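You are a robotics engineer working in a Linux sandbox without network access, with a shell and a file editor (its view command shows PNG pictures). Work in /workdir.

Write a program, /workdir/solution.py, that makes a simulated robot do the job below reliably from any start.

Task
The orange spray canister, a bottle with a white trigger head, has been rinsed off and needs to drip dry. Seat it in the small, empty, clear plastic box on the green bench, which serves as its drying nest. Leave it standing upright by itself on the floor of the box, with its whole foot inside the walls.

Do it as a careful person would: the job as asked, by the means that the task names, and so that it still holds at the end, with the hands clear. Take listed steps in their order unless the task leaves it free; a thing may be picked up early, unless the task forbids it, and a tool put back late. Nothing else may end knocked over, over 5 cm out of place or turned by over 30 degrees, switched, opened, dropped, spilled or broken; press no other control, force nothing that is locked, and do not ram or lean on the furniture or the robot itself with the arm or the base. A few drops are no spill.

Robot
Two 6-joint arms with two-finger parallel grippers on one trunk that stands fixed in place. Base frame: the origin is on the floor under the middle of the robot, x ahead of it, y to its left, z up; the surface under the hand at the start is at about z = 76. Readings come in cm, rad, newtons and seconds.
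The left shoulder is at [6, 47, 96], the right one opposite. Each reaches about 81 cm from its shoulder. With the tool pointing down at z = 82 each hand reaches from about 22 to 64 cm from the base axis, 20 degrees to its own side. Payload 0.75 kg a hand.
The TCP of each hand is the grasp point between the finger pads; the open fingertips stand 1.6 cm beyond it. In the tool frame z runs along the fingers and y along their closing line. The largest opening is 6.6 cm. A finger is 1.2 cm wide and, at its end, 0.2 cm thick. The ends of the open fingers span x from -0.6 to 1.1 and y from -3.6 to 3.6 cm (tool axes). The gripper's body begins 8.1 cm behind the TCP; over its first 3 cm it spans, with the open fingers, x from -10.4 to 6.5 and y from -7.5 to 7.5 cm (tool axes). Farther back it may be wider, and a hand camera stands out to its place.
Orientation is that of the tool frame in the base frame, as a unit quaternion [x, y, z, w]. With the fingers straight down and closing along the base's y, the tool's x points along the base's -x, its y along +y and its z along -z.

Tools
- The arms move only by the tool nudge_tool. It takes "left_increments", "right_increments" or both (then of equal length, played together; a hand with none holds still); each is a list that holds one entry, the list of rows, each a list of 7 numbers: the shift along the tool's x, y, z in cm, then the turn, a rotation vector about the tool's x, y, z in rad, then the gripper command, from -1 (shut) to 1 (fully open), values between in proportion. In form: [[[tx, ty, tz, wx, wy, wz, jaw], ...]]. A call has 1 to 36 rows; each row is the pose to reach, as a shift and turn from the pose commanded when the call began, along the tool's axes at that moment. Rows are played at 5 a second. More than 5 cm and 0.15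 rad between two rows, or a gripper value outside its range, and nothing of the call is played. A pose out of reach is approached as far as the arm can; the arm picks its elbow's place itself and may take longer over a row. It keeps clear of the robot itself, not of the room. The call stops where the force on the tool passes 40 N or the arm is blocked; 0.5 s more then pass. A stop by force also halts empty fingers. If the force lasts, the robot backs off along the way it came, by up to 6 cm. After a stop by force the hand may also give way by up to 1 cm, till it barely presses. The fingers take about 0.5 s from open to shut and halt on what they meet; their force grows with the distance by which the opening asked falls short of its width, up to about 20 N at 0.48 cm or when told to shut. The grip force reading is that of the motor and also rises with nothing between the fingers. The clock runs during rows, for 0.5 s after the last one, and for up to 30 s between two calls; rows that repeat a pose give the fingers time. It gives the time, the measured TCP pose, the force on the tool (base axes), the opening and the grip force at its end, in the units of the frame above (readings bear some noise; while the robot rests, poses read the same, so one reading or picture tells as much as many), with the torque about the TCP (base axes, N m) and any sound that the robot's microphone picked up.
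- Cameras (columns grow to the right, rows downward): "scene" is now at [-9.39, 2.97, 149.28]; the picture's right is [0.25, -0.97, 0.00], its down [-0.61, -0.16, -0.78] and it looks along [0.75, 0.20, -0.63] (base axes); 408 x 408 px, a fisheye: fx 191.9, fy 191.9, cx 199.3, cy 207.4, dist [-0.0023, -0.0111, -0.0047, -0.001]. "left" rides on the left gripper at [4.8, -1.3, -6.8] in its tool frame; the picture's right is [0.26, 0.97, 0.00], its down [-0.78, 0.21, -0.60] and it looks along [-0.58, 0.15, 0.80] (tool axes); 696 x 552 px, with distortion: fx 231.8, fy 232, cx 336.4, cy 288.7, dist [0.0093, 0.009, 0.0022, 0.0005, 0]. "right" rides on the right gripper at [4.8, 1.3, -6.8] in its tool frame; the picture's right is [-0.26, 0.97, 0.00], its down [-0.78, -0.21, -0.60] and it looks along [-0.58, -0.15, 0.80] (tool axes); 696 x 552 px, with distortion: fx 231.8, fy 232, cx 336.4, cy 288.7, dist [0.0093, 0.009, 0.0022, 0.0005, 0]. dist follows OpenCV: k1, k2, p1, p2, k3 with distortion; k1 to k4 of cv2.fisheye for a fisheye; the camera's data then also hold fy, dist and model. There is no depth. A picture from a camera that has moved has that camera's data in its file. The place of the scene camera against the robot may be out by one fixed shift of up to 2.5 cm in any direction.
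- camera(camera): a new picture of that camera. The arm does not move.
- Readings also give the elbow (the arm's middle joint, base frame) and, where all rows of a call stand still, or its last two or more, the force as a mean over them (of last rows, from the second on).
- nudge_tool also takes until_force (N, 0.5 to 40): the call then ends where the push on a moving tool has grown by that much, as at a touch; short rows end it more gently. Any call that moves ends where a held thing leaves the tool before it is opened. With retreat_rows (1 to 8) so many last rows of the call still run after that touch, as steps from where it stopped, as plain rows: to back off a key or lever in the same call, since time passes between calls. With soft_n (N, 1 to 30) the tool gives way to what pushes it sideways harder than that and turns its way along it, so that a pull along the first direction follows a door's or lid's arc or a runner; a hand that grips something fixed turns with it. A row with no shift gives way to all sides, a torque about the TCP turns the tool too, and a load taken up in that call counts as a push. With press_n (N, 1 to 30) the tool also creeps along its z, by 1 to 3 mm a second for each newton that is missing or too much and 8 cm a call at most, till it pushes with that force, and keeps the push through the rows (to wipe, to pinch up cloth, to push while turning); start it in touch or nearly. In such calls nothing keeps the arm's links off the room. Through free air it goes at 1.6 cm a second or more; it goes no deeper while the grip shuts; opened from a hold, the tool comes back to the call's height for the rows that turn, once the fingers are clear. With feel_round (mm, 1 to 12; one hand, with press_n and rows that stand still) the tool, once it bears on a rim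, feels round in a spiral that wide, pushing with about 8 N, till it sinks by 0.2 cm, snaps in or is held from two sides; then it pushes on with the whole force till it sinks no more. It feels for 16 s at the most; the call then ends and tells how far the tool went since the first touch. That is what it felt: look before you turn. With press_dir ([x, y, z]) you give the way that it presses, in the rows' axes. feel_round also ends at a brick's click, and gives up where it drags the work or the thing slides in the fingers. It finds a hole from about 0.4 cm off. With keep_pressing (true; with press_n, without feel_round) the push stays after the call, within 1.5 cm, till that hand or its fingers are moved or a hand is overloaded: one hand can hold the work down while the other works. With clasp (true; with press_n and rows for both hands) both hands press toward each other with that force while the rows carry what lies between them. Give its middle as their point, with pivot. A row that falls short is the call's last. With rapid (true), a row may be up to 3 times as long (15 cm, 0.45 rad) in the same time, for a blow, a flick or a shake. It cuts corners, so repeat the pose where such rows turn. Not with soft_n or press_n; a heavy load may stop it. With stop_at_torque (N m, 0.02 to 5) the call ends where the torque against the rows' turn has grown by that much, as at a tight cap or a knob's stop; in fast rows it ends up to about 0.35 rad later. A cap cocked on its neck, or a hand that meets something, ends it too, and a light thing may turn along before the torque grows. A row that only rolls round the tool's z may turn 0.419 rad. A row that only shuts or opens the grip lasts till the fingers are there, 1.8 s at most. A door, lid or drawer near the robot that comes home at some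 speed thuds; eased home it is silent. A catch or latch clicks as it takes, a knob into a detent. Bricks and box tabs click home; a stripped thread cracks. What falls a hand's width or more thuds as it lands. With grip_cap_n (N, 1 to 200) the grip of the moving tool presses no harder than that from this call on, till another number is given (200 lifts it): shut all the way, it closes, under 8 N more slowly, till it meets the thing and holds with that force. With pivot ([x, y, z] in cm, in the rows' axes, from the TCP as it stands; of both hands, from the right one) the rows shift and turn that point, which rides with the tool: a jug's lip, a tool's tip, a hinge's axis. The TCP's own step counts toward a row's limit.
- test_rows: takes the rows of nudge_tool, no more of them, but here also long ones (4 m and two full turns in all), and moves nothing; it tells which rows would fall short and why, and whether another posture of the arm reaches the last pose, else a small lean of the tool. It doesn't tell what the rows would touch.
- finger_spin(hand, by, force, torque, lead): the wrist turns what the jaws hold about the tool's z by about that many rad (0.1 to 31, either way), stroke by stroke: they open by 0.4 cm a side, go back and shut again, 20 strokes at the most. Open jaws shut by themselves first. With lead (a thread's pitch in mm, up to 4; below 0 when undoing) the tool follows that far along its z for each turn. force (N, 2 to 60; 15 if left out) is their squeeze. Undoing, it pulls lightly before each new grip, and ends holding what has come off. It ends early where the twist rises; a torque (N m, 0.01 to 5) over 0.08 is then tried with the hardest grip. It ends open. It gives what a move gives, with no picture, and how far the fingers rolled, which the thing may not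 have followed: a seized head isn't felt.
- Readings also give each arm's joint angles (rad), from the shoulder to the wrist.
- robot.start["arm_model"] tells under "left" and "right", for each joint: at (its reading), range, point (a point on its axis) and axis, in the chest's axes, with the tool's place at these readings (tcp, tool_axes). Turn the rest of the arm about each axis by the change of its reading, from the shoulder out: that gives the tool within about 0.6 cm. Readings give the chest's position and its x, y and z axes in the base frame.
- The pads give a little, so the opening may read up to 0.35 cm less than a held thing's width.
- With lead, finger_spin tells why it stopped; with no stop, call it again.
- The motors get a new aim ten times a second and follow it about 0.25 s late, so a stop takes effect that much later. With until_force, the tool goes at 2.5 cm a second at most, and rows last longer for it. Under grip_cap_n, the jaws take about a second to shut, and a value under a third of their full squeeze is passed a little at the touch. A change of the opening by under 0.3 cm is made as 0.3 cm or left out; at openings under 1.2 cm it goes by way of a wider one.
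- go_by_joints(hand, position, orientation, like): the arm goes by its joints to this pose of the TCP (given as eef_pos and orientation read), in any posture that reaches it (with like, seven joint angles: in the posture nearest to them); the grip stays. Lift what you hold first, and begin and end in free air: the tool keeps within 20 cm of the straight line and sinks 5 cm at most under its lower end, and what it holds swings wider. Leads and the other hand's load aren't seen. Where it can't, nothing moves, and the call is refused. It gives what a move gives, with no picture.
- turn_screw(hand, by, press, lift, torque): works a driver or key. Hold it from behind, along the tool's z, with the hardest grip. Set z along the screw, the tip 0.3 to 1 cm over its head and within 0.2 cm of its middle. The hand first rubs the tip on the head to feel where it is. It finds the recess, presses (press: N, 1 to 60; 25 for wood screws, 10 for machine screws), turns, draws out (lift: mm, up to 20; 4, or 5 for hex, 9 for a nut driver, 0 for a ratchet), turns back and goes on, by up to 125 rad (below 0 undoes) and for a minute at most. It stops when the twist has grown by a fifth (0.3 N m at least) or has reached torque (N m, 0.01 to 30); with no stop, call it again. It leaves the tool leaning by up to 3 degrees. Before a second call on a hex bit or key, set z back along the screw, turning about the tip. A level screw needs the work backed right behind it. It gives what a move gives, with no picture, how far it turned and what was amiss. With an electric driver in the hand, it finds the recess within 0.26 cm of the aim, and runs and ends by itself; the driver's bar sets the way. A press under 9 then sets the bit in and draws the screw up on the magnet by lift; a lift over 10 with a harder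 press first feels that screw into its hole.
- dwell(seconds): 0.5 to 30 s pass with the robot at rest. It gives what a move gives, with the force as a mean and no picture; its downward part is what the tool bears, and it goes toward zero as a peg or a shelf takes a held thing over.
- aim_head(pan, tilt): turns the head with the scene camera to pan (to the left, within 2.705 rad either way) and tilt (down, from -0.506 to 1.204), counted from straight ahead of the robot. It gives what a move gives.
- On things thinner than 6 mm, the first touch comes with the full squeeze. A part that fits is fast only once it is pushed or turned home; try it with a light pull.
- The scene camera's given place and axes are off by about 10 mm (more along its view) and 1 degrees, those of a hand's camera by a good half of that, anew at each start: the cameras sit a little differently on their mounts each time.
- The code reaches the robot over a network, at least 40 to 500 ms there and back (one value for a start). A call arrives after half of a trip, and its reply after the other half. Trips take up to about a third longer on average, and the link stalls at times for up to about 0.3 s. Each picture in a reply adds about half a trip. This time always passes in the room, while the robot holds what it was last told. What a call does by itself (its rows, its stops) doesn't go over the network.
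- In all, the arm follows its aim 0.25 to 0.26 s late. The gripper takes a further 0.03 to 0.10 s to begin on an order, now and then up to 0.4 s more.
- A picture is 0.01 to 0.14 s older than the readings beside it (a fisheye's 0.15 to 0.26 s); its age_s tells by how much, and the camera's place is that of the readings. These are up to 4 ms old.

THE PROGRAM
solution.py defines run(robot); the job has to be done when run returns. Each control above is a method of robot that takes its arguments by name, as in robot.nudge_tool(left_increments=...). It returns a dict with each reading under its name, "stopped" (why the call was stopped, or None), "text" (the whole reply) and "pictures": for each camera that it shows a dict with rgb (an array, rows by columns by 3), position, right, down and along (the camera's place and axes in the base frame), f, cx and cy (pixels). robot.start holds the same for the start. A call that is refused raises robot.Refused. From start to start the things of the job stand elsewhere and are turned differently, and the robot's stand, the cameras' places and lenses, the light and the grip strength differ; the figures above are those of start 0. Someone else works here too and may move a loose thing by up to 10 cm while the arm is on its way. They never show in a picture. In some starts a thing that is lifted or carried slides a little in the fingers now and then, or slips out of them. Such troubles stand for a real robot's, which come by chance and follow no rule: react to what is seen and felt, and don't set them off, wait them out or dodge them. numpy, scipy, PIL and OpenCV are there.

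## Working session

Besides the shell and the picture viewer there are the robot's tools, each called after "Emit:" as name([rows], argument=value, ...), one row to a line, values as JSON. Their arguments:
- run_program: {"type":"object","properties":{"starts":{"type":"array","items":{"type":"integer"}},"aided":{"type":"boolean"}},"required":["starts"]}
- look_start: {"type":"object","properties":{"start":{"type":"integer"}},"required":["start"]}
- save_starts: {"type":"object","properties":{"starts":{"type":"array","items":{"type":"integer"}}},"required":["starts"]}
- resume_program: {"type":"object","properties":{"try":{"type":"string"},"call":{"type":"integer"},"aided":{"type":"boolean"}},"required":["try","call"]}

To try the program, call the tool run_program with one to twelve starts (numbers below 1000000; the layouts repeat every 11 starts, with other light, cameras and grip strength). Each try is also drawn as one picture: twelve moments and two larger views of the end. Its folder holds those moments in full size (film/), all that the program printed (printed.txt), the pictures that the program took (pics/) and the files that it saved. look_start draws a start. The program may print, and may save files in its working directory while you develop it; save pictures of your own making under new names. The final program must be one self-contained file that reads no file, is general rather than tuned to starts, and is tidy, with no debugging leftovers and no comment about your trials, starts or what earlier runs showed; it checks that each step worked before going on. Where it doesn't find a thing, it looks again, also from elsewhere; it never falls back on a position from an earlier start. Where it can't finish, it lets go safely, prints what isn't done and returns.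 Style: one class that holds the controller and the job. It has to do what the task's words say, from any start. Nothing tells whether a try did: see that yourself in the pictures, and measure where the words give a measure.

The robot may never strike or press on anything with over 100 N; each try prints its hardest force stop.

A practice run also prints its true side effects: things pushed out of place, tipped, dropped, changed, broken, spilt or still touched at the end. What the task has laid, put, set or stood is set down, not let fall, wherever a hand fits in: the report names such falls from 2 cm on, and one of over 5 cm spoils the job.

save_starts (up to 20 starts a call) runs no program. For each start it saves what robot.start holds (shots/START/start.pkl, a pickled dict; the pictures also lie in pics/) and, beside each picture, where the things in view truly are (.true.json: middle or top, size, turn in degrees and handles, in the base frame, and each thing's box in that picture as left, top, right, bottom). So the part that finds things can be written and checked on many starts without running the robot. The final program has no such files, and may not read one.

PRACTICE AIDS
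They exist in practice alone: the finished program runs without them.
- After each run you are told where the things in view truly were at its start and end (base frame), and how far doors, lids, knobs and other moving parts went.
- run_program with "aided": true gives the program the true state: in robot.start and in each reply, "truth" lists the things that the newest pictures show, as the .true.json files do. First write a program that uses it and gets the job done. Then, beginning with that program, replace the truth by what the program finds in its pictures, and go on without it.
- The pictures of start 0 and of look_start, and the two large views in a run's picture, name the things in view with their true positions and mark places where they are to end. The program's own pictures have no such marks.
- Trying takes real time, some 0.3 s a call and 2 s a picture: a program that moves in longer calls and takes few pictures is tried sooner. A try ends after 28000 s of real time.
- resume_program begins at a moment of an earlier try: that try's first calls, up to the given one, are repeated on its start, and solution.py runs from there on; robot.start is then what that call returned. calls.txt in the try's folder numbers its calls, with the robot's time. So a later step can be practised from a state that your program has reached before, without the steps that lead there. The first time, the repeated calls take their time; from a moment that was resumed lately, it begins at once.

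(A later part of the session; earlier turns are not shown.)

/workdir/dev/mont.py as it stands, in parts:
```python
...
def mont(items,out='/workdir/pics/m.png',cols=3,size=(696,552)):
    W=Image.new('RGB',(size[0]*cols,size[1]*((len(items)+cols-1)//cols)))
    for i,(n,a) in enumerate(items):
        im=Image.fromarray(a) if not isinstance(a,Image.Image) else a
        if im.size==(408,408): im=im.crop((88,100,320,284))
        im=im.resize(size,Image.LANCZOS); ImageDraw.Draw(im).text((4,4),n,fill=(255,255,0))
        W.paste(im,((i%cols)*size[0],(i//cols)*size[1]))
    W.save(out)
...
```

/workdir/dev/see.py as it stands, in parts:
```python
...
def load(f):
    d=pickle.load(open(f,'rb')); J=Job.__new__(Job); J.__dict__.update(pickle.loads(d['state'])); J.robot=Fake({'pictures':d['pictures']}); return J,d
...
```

Emit:
run_program(starts=[100,101,102,103,104,105,106,107,108,109,110])

```text
start 100: the program ran to its end; ended at 132 s after 106 calls; force stops 0; side effects: none; picture: runs/016_start100/film.png
truly, at the start (base frame, cm): glue remover spray middle [40.4, 6.4, 87.2], turned 144.0 degrees; sample box top [38.0, -10.0, 76.4], turned -90.0 degrees; clear lidded box middle [38.0, -10.0, 79.0], turned -90.0 degrees; hand roller middle [56.0, -18.7, 77.2], turned -90.0 degrees; roller wheel middle [56.0, -25.0, 77.5], turned to 0.4 degrees (shut 0.0, open 360.0); plastic cover middle [54.9, 19.4, 77.6], turned -94.0 degrees; plastic cover middle [56.3, 19.2, 77.6], turned -94.0 degrees; plastic cover middle [57.8, 19.1, 77.6], turned -94.0 degrees; plastic cover middle [54.8, 3.0, 77.6], turned -90.0 degrees; plastic cover middle [56.3, 3.1, 77.6], turned -90.0 degrees; plastic cover middle [59.3, 19.3, 77.6], turned -94.0 degrees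; plastic cover middle [57.8, 3.1, 77.6], turned -90.0 degrees; plastic cover middle [60.8, 19.1, 77.6], turned -94.0 degrees; plastic cover middle [59.3, 3.1, 77.6], turned -90.0 degrees; plastic cover middle [62.2, 18.8, 77.6], turned -94.0 degrees; grooved jig number 7 middle [61.5, 19.0, 76.8], turned -94.0 degrees
truly, at the end (base frame, cm): glue remover spray middle [38.7, -10.8, 87.6], turned 88.0 degrees; sample box top [38.0, -10.0, 76.4], turned -90.0 degrees; plastic cover middle [54.9, 19.4, 77.6], turned -94.0 degrees; plastic cover middle [56.3, 19.2, 77.6], turned -94.0 degrees; plastic cover middle [57.8, 19.1, 77.6], turned -94.0 degrees; plastic cover middle [59.3, 19.3, 77.6], turned -94.0 degrees; plastic cover middle [60.8, 19.1, 77.6], turned -94.0 degrees; plastic cover middle [62.2, 18.8, 77.6], turned -94.0 degrees; grooved jig number 7 middle [61.5, 19.0, 76.8], turned -94.0 degrees; plastic cover middle [54.8, 3.0, 77.6], turned -90.0 degrees; plastic cover middle [56.3, 3.1, 77.6], turned -90.0 degrees; chipped cover middle [63.8, 19.5, 77.6], turned -94.0 degrees; plastic cover middle [57.8, 3.1, 77.6], turned -90.0 degrees; clear lidded box middle [38.0, -10.0, 79.0], turned -90.0 degrees; plastic cover middle [59.3, 3.1, 77.6], turned -90.0 degrees; plastic cover middle [60.8, 2.8, 77.6], turned -90.0 degrees
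truly, parts that move: roller wheel turns from 0 (shut) to 360 (open) degrees: 0.4 at the start, 0.4 to 0.4 on the way, 0.4 at the end; plus-one key slides from 0 (shut) to 2 (open) mm: -0 at the start, -0 to -0 on the way, -0 at the end; clear key slides from 0 (shut) to 2 (open) mm: -0 at the start, -0 to -0 on the way, -0 at the end; glue remover spray trigger turns from 0 (shut) to 20 (open) degrees: -0 at the start, -0 to -0 on the way, -0 at the end
The bottle stands upright in the box.

start 101: the program ran to its end; ended at 91 s after 57 calls; force stops 0; side effects: none; picture: runs/016_start101/film.png
truly, at the start (base frame, cm): glue remover spray middle [26.0, 20.9, 87.2], turned -141.0 degrees; sample box top [33.0, 0.0, 76.4], turned -90.0 degrees; clear lidded box middle [33.0, 0.0, 79.0], turned -90.0 degrees; plastic cover middle [49.9, 29.4, 77.6], turned -94.0 degrees; plastic cover middle [51.3, 29.2, 77.6], turned -94.0 degrees; plastic cover middle [52.8, 29.1, 77.6], turned -94.0 degrees; plastic cover middle [54.3, 29.3, 77.6], turned -94.0 degrees; hand roller middle [51.0, -8.7, 77.2], turned -90.0 degrees; plastic cover middle [55.8, 29.1, 77.6], turned -94.0 degrees; plastic cover middle [57.2, 28.8, 77.6], turned -94.0 degrees; grooved jig number 7 middle [56.5, 29.0, 76.8], turned -94.0 degrees; chipped cover middle [58.8, 29.5, 77.6], turned -94.0 degrees; roller wheel middle [51.0, -15.0, 77.5], turned to 0.4 degrees (shut 0.0, open 360.0); plastic cover middle [49.8, 13.0, 77.6], turned -90.0 degrees; grooved jig number 5 middle [56.5, 45.0, 76.8], turned -87.0 degrees; plastic cover middle [51.3, 13.1, 77.6], turned -90.0 degrees
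truly, at the end (base frame, cm): glue remover spray middle [32.9, 0.9, 87.6], turned -91.0 degrees; sample box top [33.0, 0.0, 76.4], turned -90.0 degrees; glue remover spray trigger middle [33.0, 4.0, 94.4], turned to -0.0 degrees (shut 0.0, open 20.0); roller wheel middle [51.0, -15.0, 77.5], turned to 0.4 degrees (shut 0.0, open 360.0); clear lidded box middle [33.0, 0.0, 79.0], turned -90.0 degrees; hand roller middle [51.0, -8.7, 77.2], turned -90.0 degrees; press ram middle [62.0, -33.0, 87.5], slid to 0.0 (shut 0.0, open 2.8); clear key middle [61.0, -7.2, 78.6], slid to -0.0 (shut 0.0, open 0.2); plus-one key middle [61.0, -3.3, 78.6], slid to -0.0 (shut 0.0, open 0.2); press lever middle [60.9, -37.0, 107.8], turned to -0.0 degrees (shut 0.0, open 80.0); strip counter middle [63.0, -5.0, 77.3], turned -90.0 degrees; plastic cover middle [49.8, 13.0, 77.6], turned -90.0 degrees; plastic cover middle [51.3, 13.1, 77.6], turned -90.0 degrees; plastic cover middle [52.8, 13.1, 77.6], turned -90.0 degrees; plastic cover middle [54.3, 13.1, 77.6], turned -90.0 degrees; right-hand length of amber tape middle [71.8, 10.0, 116.1], its own corners [[71.8, 11.5, 106.6], [71.8, 8.5, 106.6], [71.8, 8.5, 125.6], [71.8, 11.5, 125.6]], 3% lying open
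truly, parts that move: roller wheel turns from 0 (shut) to 360 (open) degrees: 0.4 at the start, 0.4 to 0.4 on the way, 0.4 at the end; clear key slides from 0 (shut) to 2 (open) mm: -0 at the start, -0 to -0 on the way, -0 at the end; plus-one key slides from 0 (shut) to 2 (open) mm: -0 at the start, -0 to -0 on the way, -0 at the end; press ram slides from 0 (shut) to 28 (open) mm: 0 at the start, 0 to 0 on the way, 0 at the end; glue remover spray trigger turns from 0 (shut) to 20 (open) degrees: -0 at the start, -0 to -0 on the way, -0 at the end; press lever turns from 0 (shut) to 80 (open) degrees: -0 at the start, -0 to -0 on the way, -0 at the end
The bottle stands upright in the box.

start 102: the program ran to its end; ended at 137 s after 114 calls; force stops 0; side effects: none; picture: runs/016_start102/film.png
truly, at the start (base frame, cm): glue remover spray middle [34.9, 16.9, 87.2], turned -116.0 degrees; sample box top [43.0, -15.0, 76.4], turned -90.0 degrees; glue remover spray trigger middle [36.2, 19.6, 94.0], turned to -0.0 degrees (shut 0.0, open 20.0); clear lidded box middle [43.0, -15.0, 79.0], turned -90.0 degrees; plastic cover middle [59.8, -2.0, 77.6], turned -90.0 degrees; plastic cover middle [61.3, -1.9, 77.6], turned -90.0 degrees; hand roller middle [61.0, -23.7, 77.2], turned -90.0 degrees; plastic cover middle [62.8, -1.9, 77.6], turned -90.0 degrees; plastic cover middle [64.3, -1.9, 77.6], turned -90.0 degrees; plastic cover middle [59.9, 14.4, 77.6], turned -94.0 degrees; roller wheel middle [61.0, -30.0, 77.5], turned to 0.4 degrees (shut 0.0, open 360.0); plastic cover middle [65.8, -2.2, 77.6], turned -90.0 degrees; plastic cover middle [61.3, 14.2, 77.6], turned -94.0 degrees; grooved jig number 6 middle [66.5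, -2.0, 76.8], turned -90.0 degrees; plastic cover middle [67.2, -2.1, 77.6], turned -90.0 degrees; plastic cover middle [62.8, 14.1, 77.6], turned -94.0 degrees
truly, at the end (base frame, cm): glue remover spray middle [43.0, -14.0, 87.6], turned -87.0 degrees; sample box top [43.0, -15.0, 76.4], turned -90.0 degrees; glue remover spray trigger middle [42.9, -10.9, 94.4], turned to -0.0 degrees (shut 0.0, open 20.0); plastic cover middle [59.8, -2.0, 77.6], turned -90.0 degrees; plastic cover middle [61.3, -1.9, 77.6], turned -90.0 degrees; plastic cover middle [59.9, 14.4, 77.6], turned -94.0 degrees; plastic cover middle [62.8, -1.9, 77.6], turned -90.0 degrees; plastic cover middle [61.3, 14.2, 77.6], turned -94.0 degrees; clear lidded box middle [43.0, -15.0, 79.0], turned -90.0 degrees; plastic cover middle [64.3, -1.9, 77.6], turned -90.0 degrees; plastic cover middle [62.8, 14.1, 77.6], turned -94.0 degrees; plastic cover middle [65.8, -2.2, 77.6], turned -90.0 degrees; plastic cover middle [64.3, 14.3, 77.6], turned -94.0 degrees; grooved jig number 6 middle [66.5, -2.0, 76.8], turned -90.0 degrees; plastic cover middle [65.8, 14.1, 77.6], turned -94.0 degrees; plastic cover middle [67.2, -2.1, 77.6], turned -90.0 degrees
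truly, parts that move: glue remover spray trigger turns from 0 (shut) to 20 (open) degrees: -0 at the start, -0 to -0 on the way, -0 at the end; roller wheel turns from 0 (shut) to 360 (open) degrees: 0.4 at the start, 0.4 to 0.4 on the way, 0.4 at the end; plus-one key slides from 0 (shut) to 2 (open) mm: -0 at the start, -0 to -0 on the way, -0 at the end; clear key slides from 0 (shut) to 2 (open) mm: -0 at the start, -0 to -0 on the way, -0 at the end
The bottle stands upright in the box.

start 103: the program ran to its end; ended at 81 s after 62 calls; force stops 0; side effects: none; picture: runs/016_start103/film.png
truly, at the start (base frame, cm): glue remover spray middle [39.2, 25.1, 87.2], turned 140.0 degrees; sample box top [33.0, 0.0, 76.4], turned -90.0 degrees; plastic cover middle [49.9, 29.4, 77.6], turned -94.0 degrees; plastic cover middle [51.3, 29.2, 77.6], turned -94.0 degrees; plastic cover middle [52.8, 29.1, 77.6], turned -94.0 degrees; clear lidded box middle [33.0, 0.0, 79.0], turned -90.0 degrees; plastic cover middle [54.3, 29.3, 77.6], turned -94.0 degrees; plastic cover middle [55.8, 29.1, 77.6], turned -94.0 degrees; plastic cover middle [57.2, 28.8, 77.6], turned -94.0 degrees; grooved jig number 7 middle [56.5, 29.0, 76.8], turned -94.0 degrees; chipped cover middle [58.8, 29.4, 77.6], turned -94.0 degrees; grooved jig number 5 middle [56.5, 45.0, 76.8], turned -87.0 degrees; plastic cover middle [52.8, 13.0, 77.6], turned -90.0 degrees; plastic cover middle [54.3, 13.0, 77.6], turned -90.0 degrees; plastic cover middle [55.8, 12.8, 77.6], turned -90.0 degrees; plastic cover middle [57.2, 12.9, 77.6], turned -90.0 degrees
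truly, at the end (base frame, cm): glue remover spray middle [33.1, -1.3, 87.6], turned 91.0 degrees; sample box top [33.0, 0.0, 76.4], turned -90.0 degrees; glue remover spray trigger middle [33.1, -4.3, 94.4], turned to -0.0 degrees (shut 0.0, open 20.0); roller wheel middle [51.0, -15.0, 77.5], turned to 0.4 degrees (shut 0.0, open 360.0); hand roller middle [51.0, -8.8, 77.2], turned -90.0 degrees; clear lidded box middle [33.0, 0.0, 79.0], turned -90.0 degrees; press ram middle [62.0, -33.0, 87.5], slid to 0.0 (shut 0.0, open 2.8); clear key middle [61.0, -7.2, 78.6], slid to -0.0 (shut 0.0, open 0.2); plastic cover middle [49.8, 13.0, 77.6], turned -90.0 degrees; plus-one key middle [61.0, -3.3, 78.6], slid to -0.0 (shut 0.0, open 0.2); plastic cover middle [51.3, 13.1, 77.6], turned -90.0 degrees; press lever middle [60.9, -37.0, 107.8], turned to -0.0 degrees (shut 0.0, open 80.0); plastic cover middle [52.8, 13.0, 77.6], turned -90.0 degrees; strip counter middle [63.0, -5.0, 77.3], turned -90.0 degrees; plastic cover middle [54.3, 13.0, 77.6], turned -90.0 degrees; plastic cover middle [55.8, 12.8, 77.6], turned -90.0 degrees
truly, parts that move: roller wheel turns from 0 (shut) to 360 (open) degrees: 0.4 at the start, 0.4 to 0.4 on the way, 0.4 at the end; clear key slides from 0 (shut) to 2 (open) mm: -0 at the start, -0 to -0 on the way, -0 at the end; press ram slides from 0 (shut) to 28 (open) mm: 0 at the start, 0 to 0 on the way, 0 at the end; plus-one key slides from 0 (shut) to 2 (open) mm: -0 at the start, -0 to -0 on the way, -0 at the end; press lever turns from 0 (shut) to 80 (open) degrees: -0 at the start, -0 to -0 on the way, -0 at the end; glue remover spray trigger turns from 0 (shut) to 20 (open) degrees: -0 at the start, -0 to -0 on the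 way, -0 at the end
The bottle stands upright in the box.

start 104: the program ran to its end; ended at 98 s after 62 calls; force stops 0; side effects: none; picture: runs/016_start104/film.png
truly, at the start (base frame, cm): glue remover spray middle [26.8, 17.1, 87.2], turned 95.0 degrees; sample box top [33.0, 0.0, 76.4], turned -90.0 degrees; glue remover spray trigger middle [27.0, 14.0, 94.0], turned to -0.0 degrees (shut 0.0, open 20.0); clear lidded box middle [33.0, 0.0, 79.0], turned -90.0 degrees; plastic cover middle [49.9, 29.4, 77.6], turned -94.0 degrees; plastic cover middle [51.3, 29.2, 77.6], turned -94.0 degrees; plastic cover middle [52.8, 29.1, 77.6], turned -94.0 degrees; plastic cover middle [54.3, 29.3, 77.6], turned -94.0 degrees; plastic cover middle [55.8, 29.1, 77.6], turned -94.0 degrees; plastic cover middle [51.3, 13.1, 77.6], turned -90.0 degrees; plastic cover middle [52.8, 13.1, 77.6], turned -90.0 degrees; plastic cover middle [57.2, 28.8, 77.6], turned -94.0 degrees; grooved jig number 7 middle [56.5, 29.0, 76.8], turned -94.0 degrees; plastic cover middle [54.3, 13.1, 77.6], turned -90.0 degrees; chipped cover middle [58.8, 29.5, 77.6], turned -94.0 degrees; plastic cover middle [55.8, 12.8, 77.6], turned -90.0 degrees
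truly, at the end (base frame, cm): glue remover spray middle [32.6, -0.8, 87.6], turned 91.0 degrees; sample box top [33.0, 0.0, 76.4], turned -90.0 degrees; glue remover spray trigger middle [32.6, -3.9, 94.4], turned to -0.0 degrees (shut 0.0, open 20.0); roller wheel middle [51.0, -15.0, 77.5], turned to 0.4 degrees (shut 0.0, open 360.0); hand roller middle [51.0, -8.7, 77.2], turned -90.0 degrees; clear lidded box middle [33.0, 0.0, 79.0], turned -90.0 degrees; press ram middle [62.0, -33.0, 87.5], slid to 0.0 (shut 0.0, open 2.8); clear key middle [61.0, -7.2, 78.6], slid to -0.0 (shut 0.0, open 0.2); press lever middle [60.9, -37.0, 107.8], turned to -0.0 degrees (shut 0.0, open 80.0); plus-one key middle [61.0, -3.3, 78.6], slid to -0.0 (shut 0.0, open 0.2); strip counter middle [63.0, -5.0, 77.3], turned -90.0 degrees; plastic cover middle [49.8, 13.0, 77.6], turned -90.0 degrees; plastic cover middle [51.3, 13.1, 77.6], turned -90.0 degrees; plastic cover middle [52.8, 13.1, 77.6], turned -90.0 degrees; plastic cover middle [54.3, 13.1, 77.6], turned -90.0 degrees; right-hand length of amber tape middle [71.8, 10.0, 116.1], its own corners [[71.8, 11.5, 106.6], [71.8, 8.5, 106.6], [71.8, 8.5, 125.6], [71.8, 11.5, 125.6]], 3% lying open
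truly, parts that move: glue remover spray trigger turns from 0 (shut) to 20 (open) degrees: -0 at the start, -0 to -0 on the way, -0 at the end; roller wheel turns from 0 (shut) to 360 (open) degrees: 0.4 at the start, 0.4 to 0.4 on the way, 0.4 at the end; press ram slides from 0 (shut) to 28 (open) mm: 0 at the start, 0 to 0 on the way, 0 at the end; clear key slides from 0 (shut) to 2 (open) mm: -0 at the start, -0 to -0 on the way, -0 at the end; press lever turns from 0 (shut) to 80 (open) degrees: -0 at the start, -0 to -0 on the way, -0 at the end; plus-one key slides from 0 (shut) to 2 (open) mm: -0 at the start, -0 to -0 on the way, -0 at the end
The bottle stands upright in the box.

start 105: the program ran to its end; ended at 72 s after 59 calls; force stops 0; side effects: none; picture: runs/016_start105/film.png
truly, at the start (base frame, cm): glue remover spray middle [32.2, 23.1, 87.2], turned -90.0 degrees; sample box top [33.0, -5.0, 76.4], turned -90.0 degrees; clear lidded box middle [33.0, -5.0, 79.0], turned -90.0 degrees; plastic cover middle [49.8, 8.0, 77.6], turned -90.0 degrees; plastic cover middle [51.3, 8.1, 77.6], turned -90.0 degrees; hand roller middle [51.0, -13.8, 77.2], turned -90.0 degrees; plastic cover middle [52.8, 8.0, 77.6], turned -90.0 degrees; plastic cover middle [54.3, 8.0, 77.6], turned -90.0 degrees; plastic cover middle [55.8, 7.8, 77.6], turned -90.0 degrees; roller wheel middle [51.0, -20.0, 77.5], turned to 0.4 degrees (shut 0.0, open 360.0); plastic cover middle [49.9, 24.4, 77.6], turned -94.0 degrees; plastic cover middle [51.3, 24.2, 77.6], turned -94.0 degrees; grooved jig number 6 middle [56.5, 8.0, 76.8], turned -90.0 degrees; plastic cover middle [57.2, 7.9, 77.6], turned -90.0 degrees; plastic cover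 middle [52.8, 24.1, 77.6], turned -94.0 degrees; plastic cover middle [54.3, 24.3, 77.6], turned -94.0 degrees
truly, at the end (base frame, cm): glue remover spray middle [33.1, -4.3, 87.6], turned -91.0 degrees; sample box top [33.0, -5.0, 76.4], turned -90.0 degrees; glue remover spray trigger middle [33.2, -1.2, 94.4], turned to -0.0 degrees (shut 0.0, open 20.0); roller wheel middle [51.0, -20.0, 77.5], turned to 0.4 degrees (shut 0.0, open 360.0); hand roller middle [51.0, -13.8, 77.2], turned -90.0 degrees; clear lidded box middle [33.0, -5.0, 79.0], turned -90.0 degrees; press ram middle [62.0, -38.0, 87.5], slid to 0.0 (shut 0.0, open 2.8); clear key middle [61.0, -12.2, 78.6], slid to -0.0 (shut 0.0, open 0.2); press lever middle [60.9, -42.0, 107.8], turned to -0.0 degrees (shut 0.0, open 80.0); plus-one key middle [61.0, -8.3, 78.6], slid to -0.0 (shut 0.0, open 0.2); strip counter middle [63.0, -10.0, 77.3], turned -90.0 degrees; plastic cover middle [49.8, 8.0, 77.6], turned -90.0 degrees; plastic cover middle [51.3, 8.1, 77.6], turned -90.0 degrees; plastic cover middle [52.8, 8.0, 77.6], turned -90.0 degrees; plastic cover middle [54.3, 8.0, 77.6], turned -90.0 degrees; plastic cover middle [55.8, 7.8, 77.6], turned -90.0 degrees
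truly, parts that move: roller wheel turns from 0 (shut) to 360 (open) degrees: 0.4 at the start, 0.4 to 0.4 on the way, 0.4 at the end; clear key slides from 0 (shut) to 2 (open) mm: -0 at the start, -0 to -0 on the way, -0 at the end; plus-one key slides from 0 (shut) to 2 (open) mm: -0 at the start, -0 to -0 on the way, -0 at the end; press ram slides from 0 (shut) to 28 (open) mm: 0 at the start, 0 to 0 on the way, 0 at the end; press lever turns from 0 (shut) to 80 (open) degrees: -0 at the start, -0 to -0 on the way, -0 at the end; glue remover spray trigger turns from 0 (shut) to 20 (open) degrees: -0 at the start, -0 to -0 on the way, -0 at the end
The bottle stands upright in the box.

start 106: the program ran to its end; ended at 82 s after 66 calls; force stops 0; side effects: none; picture: runs/016_start106/film.png
truly, at the start (base frame, cm): glue remover spray middle [28.4, 16.1, 87.2], turned -23.0 degrees; sample box top [33.0, -5.0, 76.4], turned -90.0 degrees; clear lidded box middle [33.0, -5.0, 79.0], turned -90.0 degrees; plastic cover middle [49.9, 24.4, 77.6], turned -94.0 degrees; hand roller middle [51.0, -13.8, 77.2], turned -90.0 degrees; plastic cover middle [51.3, 24.2, 77.6], turned -94.0 degrees; plastic cover middle [52.8, 24.1, 77.6], turned -94.0 degrees; roller wheel middle [51.0, -20.0, 77.5], turned to 0.4 degrees (shut 0.0, open 360.0); plastic cover middle [54.3, 24.3, 77.6], turned -94.0 degrees; plastic cover middle [55.8, 24.1, 77.6], turned -94.0 degrees; plastic cover middle [57.2, 23.8, 77.6], turned -94.0 degrees; grooved jig number 5 middle [56.5, 40.0, 76.8], turned -87.0 degrees; grooved jig number 7 middle [56.5, 24.0, 76.8], turned -94.0 degrees; chipped cover middle [58.8, 24.4, 77.6], turned -94.0 degrees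; second running amber tape middle [69.3, 50.0, 96.3], its own corners [[47.5, 51.5, 76.0], [47.5, 48.5, 76.0], [73.0, 48.5, 104.8], [73.0, 51.5, 104.8]], 54% lying open; plastic cover middle [49.8, 8.0, 77.6], turned -90.0 degrees
truly, at the end (base frame, cm): glue remover spray middle [33.4, -4.3, 87.6], turned -93.0 degrees; sample box top [33.0, -5.0, 76.4], turned -90.0 degrees; glue remover spray trigger middle [33.5, -1.3, 94.4], turned to -0.0 degrees (shut 0.0, open 20.0); roller wheel middle [51.0, -20.0, 77.5], turned to 0.4 degrees (shut 0.0, open 360.0); clear lidded box middle [33.0, -5.0, 79.0], turned -90.0 degrees; hand roller middle [51.0, -13.8, 77.2], turned -90.0 degrees; press ram middle [62.0, -38.0, 87.5], slid to 0.0 (shut 0.0, open 2.8); clear key middle [61.0, -12.2, 78.6], slid to -0.0 (shut 0.0, open 0.2); plus-one key middle [61.0, -8.3, 78.6], slid to -0.0 (shut 0.0, open 0.2); press lever middle [60.9, -42.0, 107.8], turned to -0.0 degrees (shut 0.0, open 80.0); strip counter middle [63.0, -10.0, 77.3], turned -90.0 degrees; plastic cover middle [49.8, 8.0, 77.6], turned -90.0 degrees; plastic cover middle [51.3, 8.1, 77.6], turned -90.0 degrees; plastic cover middle [52.8, 8.0, 77.6], turned -90.0 degrees; plastic cover middle [54.3, 8.0, 77.6], turned -90.0 degrees; plastic cover middle [55.8, 7.8, 77.6], turned -90.0 degrees
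truly, parts that move: roller wheel turns from 0 (shut) to 360 (open) degrees: 0.4 at the start, 0.4 to 0.4 on the way, 0.4 at the end; clear key slides from 0 (shut) to 2 (open) mm: -0 at the start, -0 to -0 on the way, -0 at the end; plus-one key slides from 0 (shut) to 2 (open) mm: -0 at the start, -0 to -0 on the way, -0 at the end; press ram slides from 0 (shut) to 28 (open) mm: 0 at the start, 0 to 0 on the way, 0 at the end; press lever turns from 0 (shut) to 80 (open) degrees: -0 at the start, -0 to -0 on the way, -0 at the end; glue remover spray trigger turns from 0 (shut) to 20 (open) degrees: -0 at the start, -0 to -0 on the way, -0 at the end
The bottle stands upright in the box.

start 107: the program ran to its end; ended at 151 s after 112 calls; force stops 0; side effects: none; picture: runs/016_start107/film.png
truly, at the start (base frame, cm): glue remover spray middle [29.5, 31.9, 87.2], turned 48.0 degrees; sample box top [33.0, 0.0, 76.4], turned -90.0 degrees; clear lidded box middle [33.0, 0.0, 79.0], turned -90.0 degrees; plastic cover middle [49.8, 13.0, 77.6], turned -90.0 degrees; plastic cover middle [49.9, 29.4, 77.6], turned -94.0 degrees; plastic cover middle [51.3, 13.1, 77.6], turned -90.0 degrees; plastic cover middle [51.3, 29.2, 77.6], turned -94.0 degrees; hand roller middle [51.0, -8.8, 77.2], turned -90.0 degrees; plastic cover middle [52.8, 13.0, 77.6], turned -90.0 degrees; plastic cover middle [52.8, 29.1, 77.6], turned -94.0 degrees; plastic cover middle [54.3, 29.3, 77.6], turned -94.0 degrees; plastic cover middle [54.3, 13.0, 77.6], turned -90.0 degrees; grooved jig number 5 middle [56.5, 45.0, 76.8], turned -87.0 degrees; plastic cover middle [55.8, 29.1, 77.6], turned -94.0 degrees; plastic cover middle [55.8, 12.8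, 77.6], turned -90.0 degrees; roller wheel middle [51.0, -15.0, 77.5], turned to 0.4 degrees (shut 0.0, open 360.0)
truly, at the end (base frame, cm): glue remover spray middle [32.7, 0.7, 87.6], turned -91.0 degrees; glue remover spray trigger middle [32.8, 3.7, 94.4], turned to -0.0 degrees (shut 0.0, open 20.0); roller wheel middle [51.0, -15.0, 77.5], turned to 0.4 degrees (shut 0.0, open 360.0); hand roller middle [51.0, -8.8, 77.2], turned -90.0 degrees; clear lidded box middle [33.0, 0.0, 79.0], turned -90.0 degrees; press ram middle [62.0, -33.0, 87.5], slid to 0.0 (shut 0.0, open 2.8); clear key middle [61.0, -7.2, 78.6], slid to -0.0 (shut 0.0, open 0.2); plus-one key middle [61.0, -3.3, 78.6], slid to -0.0 (shut 0.0, open 0.2); press lever middle [60.9, -37.0, 107.8], turned to -0.0 degrees (shut 0.0, open 80.0); strip counter middle [63.0, -5.0, 77.3], turned -90.0 degrees; plastic cover middle [49.8, 13.0, 77.6], turned -90.0 degrees; plastic cover middle [51.3, 13.1, 77.6], turned -90.0 degrees; plastic cover middle [52.8, 13.0, 77.6], turned -90.0 degrees; plastic cover middle [54.3, 13.0, 77.6], turned -90.0 degrees; plastic cover middle [55.8, 12.8, 77.6], turned -90.0 degrees; plastic cover middle [57.2, 12.9, 77.6], turned -90.0 degrees
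truly, parts that move: roller wheel turns from 0 (shut) to 360 (open) degrees: 0.4 at the start, 0.4 to 0.4 on the way, 0.4 at the end; plus-one key slides from 0 (shut) to 2 (open) mm: -0 at the start, -0 to -0 on the way, -0 at the end; clear key slides from 0 (shut) to 2 (open) mm: -0 at the start, -0 to -0 on the way, -0 at the end; glue remover spray trigger turns from 0 (shut) to 20 (open) degrees: -0 at the start, -0 to -0 on the way, -0 at the end; press ram slides from 0 (shut) to 28 (open) mm: 0 at the start, 0 to 0 on the way, 0 at the end; press lever turns from 0 (shut) to 80 (open) degrees: -0 at the start, -0 to -0 on the way, -0 at the end
The bottle stands upright in the box.

start 108: the program ran to its end; ended at 132 s after 108 calls; force stops 0; side effects: none; picture: runs/016_start108/film.png
truly, at the start (base frame, cm): glue remover spray middle [34.0, 18.7, 87.2], turned 7.0 degrees; sample box top [33.0, -5.0, 76.4], turned -90.0 degrees; glue remover spray trigger middle [30.9, 18.4, 94.0], turned to -0.0 degrees (shut 0.0, open 20.0); plastic cover middle [49.9, 24.4, 77.6], turned -94.0 degrees; plastic cover middle [51.3, 24.2, 77.6], turned -94.0 degrees; plastic cover middle [52.8, 24.1, 77.6], turned -94.0 degrees; plastic cover middle [54.3, 24.3, 77.6], turned -94.0 degrees; plastic cover middle [55.8, 24.1, 77.6], turned -94.0 degrees; plastic cover middle [57.2, 23.8, 77.6], turned -94.0 degrees; grooved jig number 7 middle [56.5, 24.0, 76.8], turned -94.0 degrees; chipped cover middle [58.8, 24.5, 77.6], turned -94.0 degrees; plastic cover middle [49.8, 8.0, 77.6], turned -90.0 degrees; clear lidded box middle [33.0, -5.0, 79.0], turned -90.0 degrees; plastic cover middle [51.3, 8.1, 77.6], turned -90.0 degrees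; grooved jig number 5 middle [56.5, 40.0, 76.8], turned -87.0 degrees; grooved jig number 6 middle [56.5, 8.0, 76.8], turned -90.0 degrees
truly, at the end (base frame, cm): glue remover spray middle [33.1, -4.3, 87.6], turned -94.0 degrees; sample box top [33.0, -5.0, 76.4], turned -90.0 degrees; glue remover spray trigger middle [33.3, -1.2, 94.4], turned to -0.0 degrees (shut 0.0, open 20.0); roller wheel middle [51.0, -20.0, 77.5], turned to 0.4 degrees (shut 0.0, open 360.0); hand roller middle [51.0, -13.7, 77.2], turned -90.0 degrees; clear lidded box middle [33.0, -5.0, 79.0], turned -90.0 degrees; press ram middle [62.0, -38.0, 87.5], slid to 0.0 (shut 0.0, open 2.8); clear key middle [61.0, -12.2, 78.6], slid to -0.0 (shut 0.0, open 0.2); press lever middle [60.9, -42.0, 107.8], turned to -0.0 degrees (shut 0.0, open 80.0); plus-one key middle [61.0, -8.3, 78.6], slid to -0.0 (shut 0.0, open 0.2); strip counter middle [63.0, -10.0, 77.3], turned -90.0 degrees; plastic cover middle [49.8, 8.0, 77.6], turned -90.0 degrees; plastic cover middle [51.3, 8.1, 77.6], turned -90.0 degrees; plastic cover middle [52.8, 8.1, 77.6], turned -90.0 degrees; plastic cover middle [54.3, 8.1, 77.6], turned -90.0 degrees; plastic cover middle [55.8, 7.8, 77.6], turned -90.0 degrees
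truly, parts that move: glue remover spray trigger turns from 0 (shut) to 20 (open) degrees: -0 at the start, -0 to -0 on the way, -0 at the end; roller wheel turns from 0 (shut) to 360 (open) degrees: 0.4 at the start, 0.4 to 0.4 on the way, 0.4 at the end; plus-one key slides from 0 (shut) to 2 (open) mm: -0 at the start, -0 to -0 on the way, -0 at the end; clear key slides from 0 (shut) to 2 (open) mm: -0 at the start, -0 to -0 on the way, -0 at the end; press ram slides from 0 (shut) to 28 (open) mm: 0 at the start, 0 to 0 on the way, 0 at the end; press lever turns from 0 (shut) to 80 (open) degrees: -0 at the start, -0 to -0 on the way, -0 at the end
The bottle stands upright in the box.

start 109: the program ran to its end; ended at 81 s after 64 calls; force stops 0; side effects: none; picture: runs/016_start109/film.png
truly, at the start (base frame, cm): glue remover spray middle [36.6, 28.0, 87.2], turned 145.0 degrees; sample box top [33.0, 0.0, 76.4], turned -90.0 degrees; glue remover spray trigger middle [39.1, 26.2, 94.0], turned to -0.0 degrees (shut 0.0, open 20.0); clear lidded box middle [33.0, 0.0, 79.0], turned -90.0 degrees; plastic cover middle [51.3, 29.2, 77.6], turned -94.0 degrees; hand roller middle [51.0, -8.7, 77.2], turned -90.0 degrees; plastic cover middle [52.8, 29.1, 77.6], turned -94.0 degrees; plastic cover middle [49.8, 13.0, 77.6], turned -90.0 degrees; plastic cover middle [54.3, 29.3, 77.6], turned -94.0 degrees; roller wheel middle [51.0, -15.0, 77.5], turned to 0.4 degrees (shut 0.0, open 360.0); plastic cover middle [51.3, 13.1, 77.6], turned -90.0 degrees; plastic cover middle [55.8, 29.1, 77.6], turned -94.0 degrees; plastic cover middle [52.8, 13.1, 77.6], turned -90.0 degrees; plastic cover middle [57.2, 28.8, 77.6],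 turned -94.0 degrees; grooved jig number 7 middle [56.5, 29.0, 76.8], turned -94.0 degrees; plastic cover middle [54.3, 13.1, 77.6], turned -90.0 degrees
truly, at the end (base frame, cm): glue remover spray middle [32.9, -0.9, 87.6], turned 90.0 degrees; sample box top [33.0, 0.0, 76.4], turned -90.0 degrees; glue remover spray trigger middle [32.9, -4.0, 94.4], turned to -0.0 degrees (shut 0.0, open 20.0); roller wheel middle [51.0, -15.0, 77.5], turned to 0.4 degrees (shut 0.0, open 360.0); hand roller middle [51.0, -8.7, 77.2], turned -90.0 degrees; clear lidded box middle [33.0, 0.0, 79.0], turned -90.0 degrees; press ram middle [62.0, -33.0, 87.5], slid to 0.0 (shut 0.0, open 2.8); clear key middle [61.0, -7.2, 78.6], slid to -0.0 (shut 0.0, open 0.2); plastic cover middle [49.8, 13.0, 77.6], turned -90.0 degrees; plastic cover middle [51.3, 13.1, 77.6], turned -90.0 degrees; press lever middle [60.9, -37.0, 107.8], turned to -0.0 degrees (shut 0.0, open 80.0); plastic cover middle [52.8, 13.1, 77.6], turned -90.0 degrees; plus-one key middle [61.0, -3.3, 78.6], slid to -0.0 (shut 0.0, open 0.2); plastic cover middle [54.3, 13.1, 77.6], turned -90.0 degrees; plastic cover middle [55.8, 12.8, 77.6], turned -90.0 degrees; strip counter middle [63.0, -5.0, 77.3], turned -90.0 degrees
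truly, parts that move: glue remover spray trigger turns from 0 (shut) to 20 (open) degrees: -0 at the start, -0 to -0 on the way, -0 at the end; roller wheel turns from 0 (shut) to 360 (open) degrees: 0.4 at the start, 0.4 to 0.4 on the way, 0.4 at the end; clear key slides from 0 (shut) to 2 (open) mm: -0 at the start, -0 to -0 on the way, -0 at the end; plus-one key slides from 0 (shut) to 2 (open) mm: -0 at the start, -0 to -0 on the way, -0 at the end; press ram slides from 0 (shut) to 28 (open) mm: 0 at the start, 0 to 0 on the way, 0 at the end; press lever turns from 0 (shut) to 80 (open) degrees: -0 at the start, -0 to -0 on the way, -0 at the end; second tape reel turns from 0 (shut) to 360 (open) degrees: 0 at the start, 0 to 0 on the way, 0 at the end
The bottle stands upright in the box.

start 110: the program ran to its end; ended at 82 s after 70 calls; force stops 0; side effects: none; picture: runs/016_start110/film.png
truly, at the start (base frame, cm): glue remover spray middle [32.4, 23.9, 87.2], turned 116.0 degrees; sample box top [33.0, -5.0, 76.4], turned -90.0 degrees; clear lidded box middle [33.0, -5.0, 79.0], turned -90.0 degrees; hand roller middle [51.0, -13.8, 77.2], turned -90.0 degrees; plastic cover middle [49.8, 8.0, 77.6], turned -90.0 degrees; plastic cover middle [51.3, 8.1, 77.6], turned -90.0 degrees; plastic cover middle [52.8, 8.0, 77.6], turned -90.0 degrees; plastic cover middle [49.9, 24.4, 77.6], turned -94.0 degrees; plastic cover middle [54.3, 8.0, 77.6], turned -90.0 degrees; roller wheel middle [51.0, -20.0, 77.5], turned to 0.4 degrees (shut 0.0, open 360.0); plastic cover middle [51.3, 24.2, 77.6], turned -94.0 degrees; plastic cover middle [55.8, 7.8, 77.6], turned -90.0 degrees; plastic cover middle [52.8, 24.1,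 77.6], turned -94.0 degrees; plastic cover middle [57.2, 7.9, 77.6], turned -90.0 degrees; grooved jig number 6 middle [56.5, 8.0, 76.8], turned -90.0 degrees; plus-one key middle [61.0, -8.3, 78.6], slid to -0.0 (shut 0.0, open 0.2)
truly, at the end (base frame, cm): glue remover spray middle [33.7, -6.4, 87.6], turned 94.0 degrees; sample box top [33.0, -5.0, 76.4], turned -90.0 degrees; glue remover spray trigger middle [33.9, -9.5, 94.4], turned to -0.0 degrees (shut 0.0, open 20.0); roller wheel middle [51.0, -20.0, 77.5], turned to 0.4 degrees (shut 0.0, open 360.0); hand roller middle [51.0, -13.8, 77.2], turned -90.0 degrees; clear lidded box middle [33.0, -5.0, 79.0], turned -90.0 degrees; press ram middle [62.0, -38.0, 87.5], slid to 0.0 (shut 0.0, open 2.8); clear key middle [61.0, -12.2, 78.6], slid to -0.0 (shut 0.0, open 0.2); plus-one key middle [61.0, -8.3, 78.6], slid to -0.0 (shut 0.0, open 0.2); press lever middle [60.9, -42.0, 107.8], turned to -0.0 degrees (shut 0.0, open 80.0); plastic cover middle [49.8, 8.0, 77.6], turned -90.0 degrees; strip counter middle [63.0, -10.0, 77.3], turned -90.0 degrees; plastic cover middle [51.3, 8.1, 77.6], turned -90.0 degrees; plastic cover middle [52.8, 8.0, 77.6], turned -90.0 degrees; plastic cover middle [54.3, 8.0, 77.6], turned -90.0 degrees; plastic cover middle [55.8, 7.8, 77.6], turned -90.0 degrees
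truly, parts that move: roller wheel turns from 0 (shut) to 360 (open) degrees: 0.4 at the start, 0.4 to 0.4 on the way, 0.4 at the end; plus-one key slides from 0 (shut) to 2 (open) mm: -0 at the start, -0 to -0 on the way, -0 at the end; clear key slides from 0 (shut) to 2 (open) mm: -0 at the start, -0 to -0 on the way, -0 at the end; press ram slides from 0 (shut) to 28 (open) mm: 0 at the start, 0 to 0 on the way, 0 at the end; press lever turns from 0 (shut) to 80 (open) degrees: -0 at the start, -0 to -0 on the way, -0 at the end; glue remover spray trigger turns from 0 (shut) to 20 (open) degrees: -0 at the start, -0 to -0 on the way, -0 at the end
The bottle stands upright in the box.
```

View /workdir/runs/016_start110/film.png

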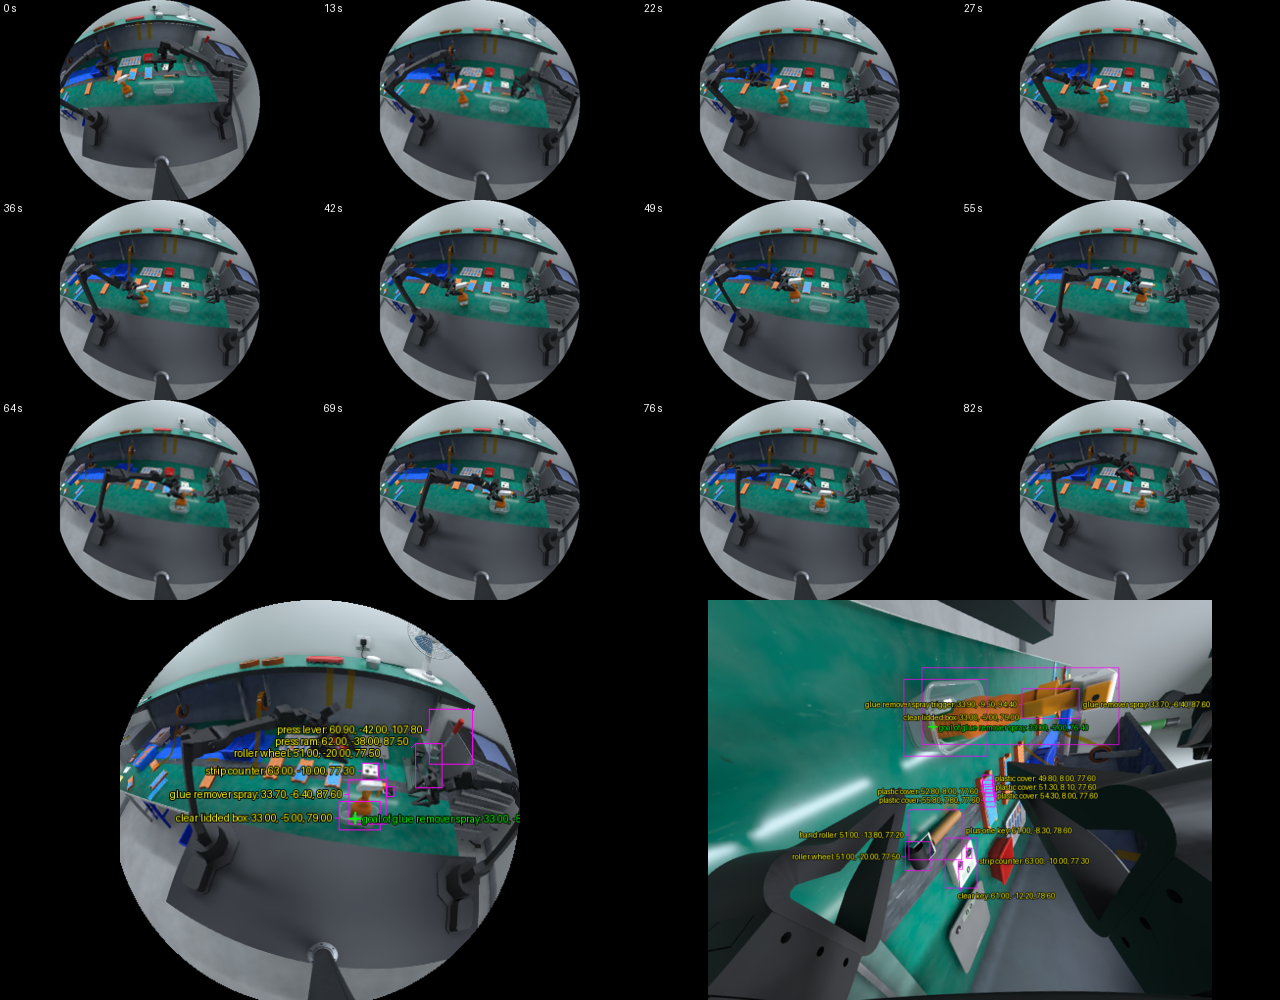

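View /workdir/runs/016_start100/film.png

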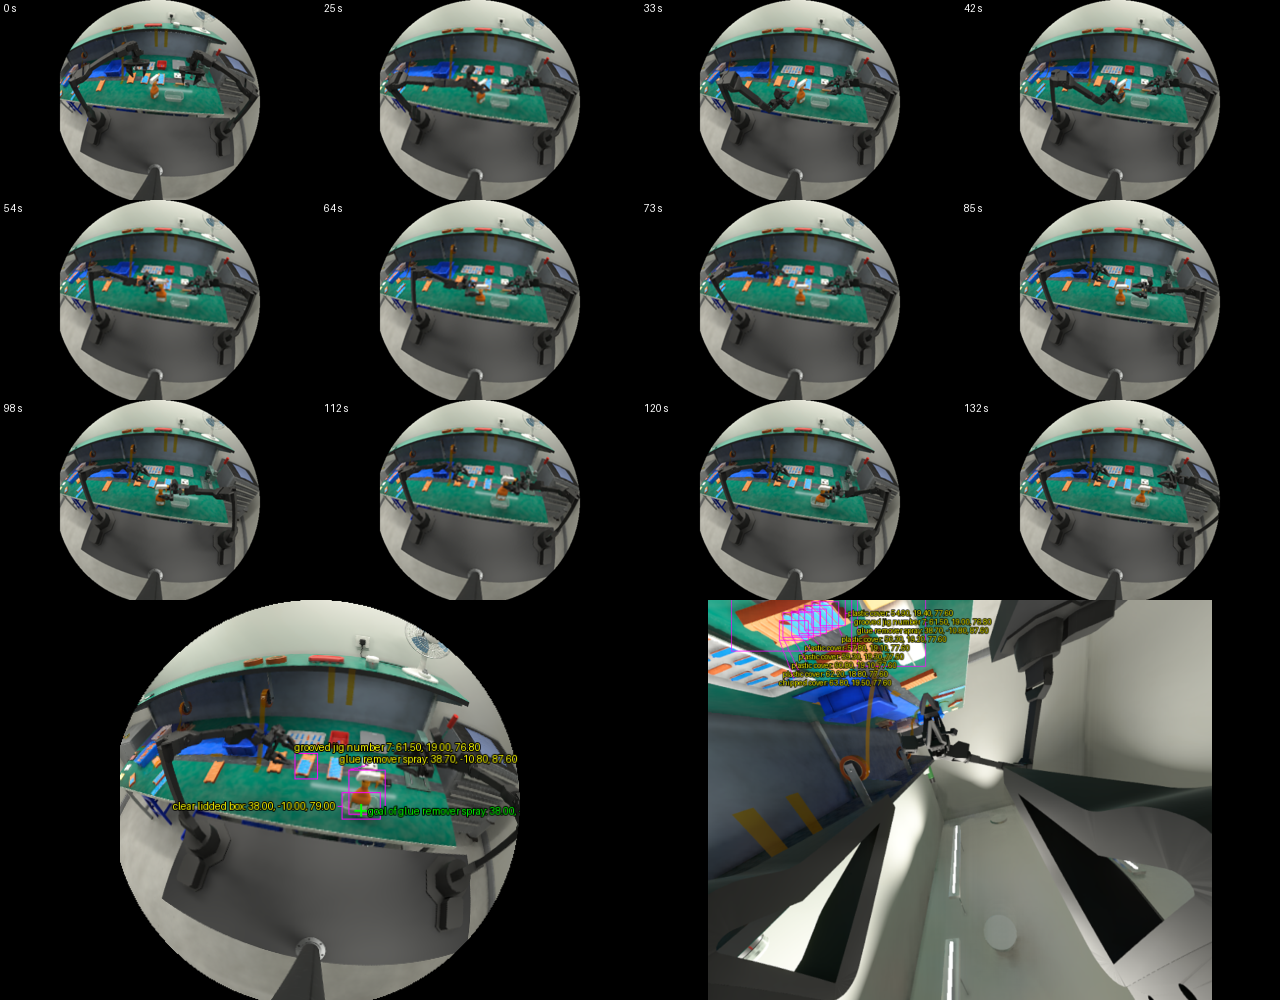

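```bash
cd /workdir && ls runs/016_start110 runs/016_start110/film; ls runs/016_start110/pics | tail -8; tail -22 runs/016_start110/calls.txt | cut -c1-200; cat dev/mont.py
```

```text
runs/016_start110:
calls.txt
film
film.png
pics
printed.txt
solution.py

runs/016_start110/film:
00_0s.png
01_13s.png
02_22s.png
03_27s.png
04_36s.png
05_42s.png
06_49s.png
07_55s.png
08_64s.png
09_69s.png
10_76s.png
11_82s.png
070_scene.json
070_scene.png
075_left.json
075_left.png
076_right.json
076_right.png
077_scene.json
077_scene.png
49 57.5 s nudge_tool
50 58.3 s nudge_tool
51 58.3 s camera
52 58.5 s camera
53 58.6 s camera
54 61.9 s nudge_tool
55 63.3 s nudge_tool
56 64.1 s nudge_tool
57 64.2 s camera
58 64.3 s camera
59 64.5 s camera
60 68.2 s nudge_tool
61 68.3 s camera
62 68.4 s camera
63 68.6 s camera
64 71.0 s nudge_tool
65 73.0 s nudge_tool
66 76.0 s nudge_tool
67 76.0 s camera
68 76.2 s camera
69 76.3 s camera
70 81.5 s nudge_tool
import sys,glob,pickle
from PIL import Image, ImageDraw
def mont(items,out='/workdir/pics/m.png',cols=3,size=(696,552)):
    W=Image.new('RGB',(size[0]*cols,size[1]*((len(items)+cols-1)//cols)))
    for i,(n,a) in enumerate(items):
        im=Image.fromarray(a) if not isinstance(a,Image.Image) else a
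        if im.size==(408,408): im=im.crop((88,100,320,284))
        im=im.resize(size,Image.LANCZOS); ImageDraw.Draw(im).text((4,4),n,fill=(255,255,0))
        W.paste(im,((i%cols)*size[0],(i//cols)*size[1]))
    W.save(out)
if __name__=='__main__':
    d=sys.argv[1]; items=[]
    for a in sys.argv[2:]:
        tag,c=a.split(':'); f=sorted(glob.glob(f'{d}/shot_*{tag}*.pkl'))[-1]
        items.append((a,pickle.load(open(f,'rb'))['pictures'][c]['rgb']))
    mont(items,size=(580,460))
```

```bash
cd /workdir && cat > dev/ends.py <<'E'
import sys,glob,numpy as np,cv2
from PIL import Image
from mont import mont
items=[]
for d in sys.argv[1:]:
    best=None
    for cam in ('left','right'):
        f=sorted(glob.glob(d+f'/pics/*_{cam}.png'))[-1]; a=np.array(Image.open(f).convert('RGB'))
        import json; j=json.load(open(f[:-4]+'.json')); p=np.array(j['position'])
        # the watching camera is the one that looks down the most
        if best is None or j['along'][2]<best[0]: best=(j['along'][2],a,cam)
    a=best[1]; r,g,b=[a[...,i].astype(float) for i in range(3)]
    m=((r-b)>0.5*r)&(r>g+20)&(r>70)&((g-b)>0.2*(r-b))
    n,l,s,c=cv2.connectedComponentsWithStats(m.astype(np.uint8)); k=1+np.argmax(s[1:,4]); cx,cy=c[k]
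    im=Image.fromarray(a).crop((int(cx-150),int(cy-150),int(cx+150),int(cy+150))).rotate(90 if best[2]=='right' else -90)
    items.append((d.split('/')[-1]+' '+best[2],im))
mont(items,cols=4,size=(330,330))
E
cd dev && python3 ends.py ../runs/016_start*
```

```text
(no output)
```

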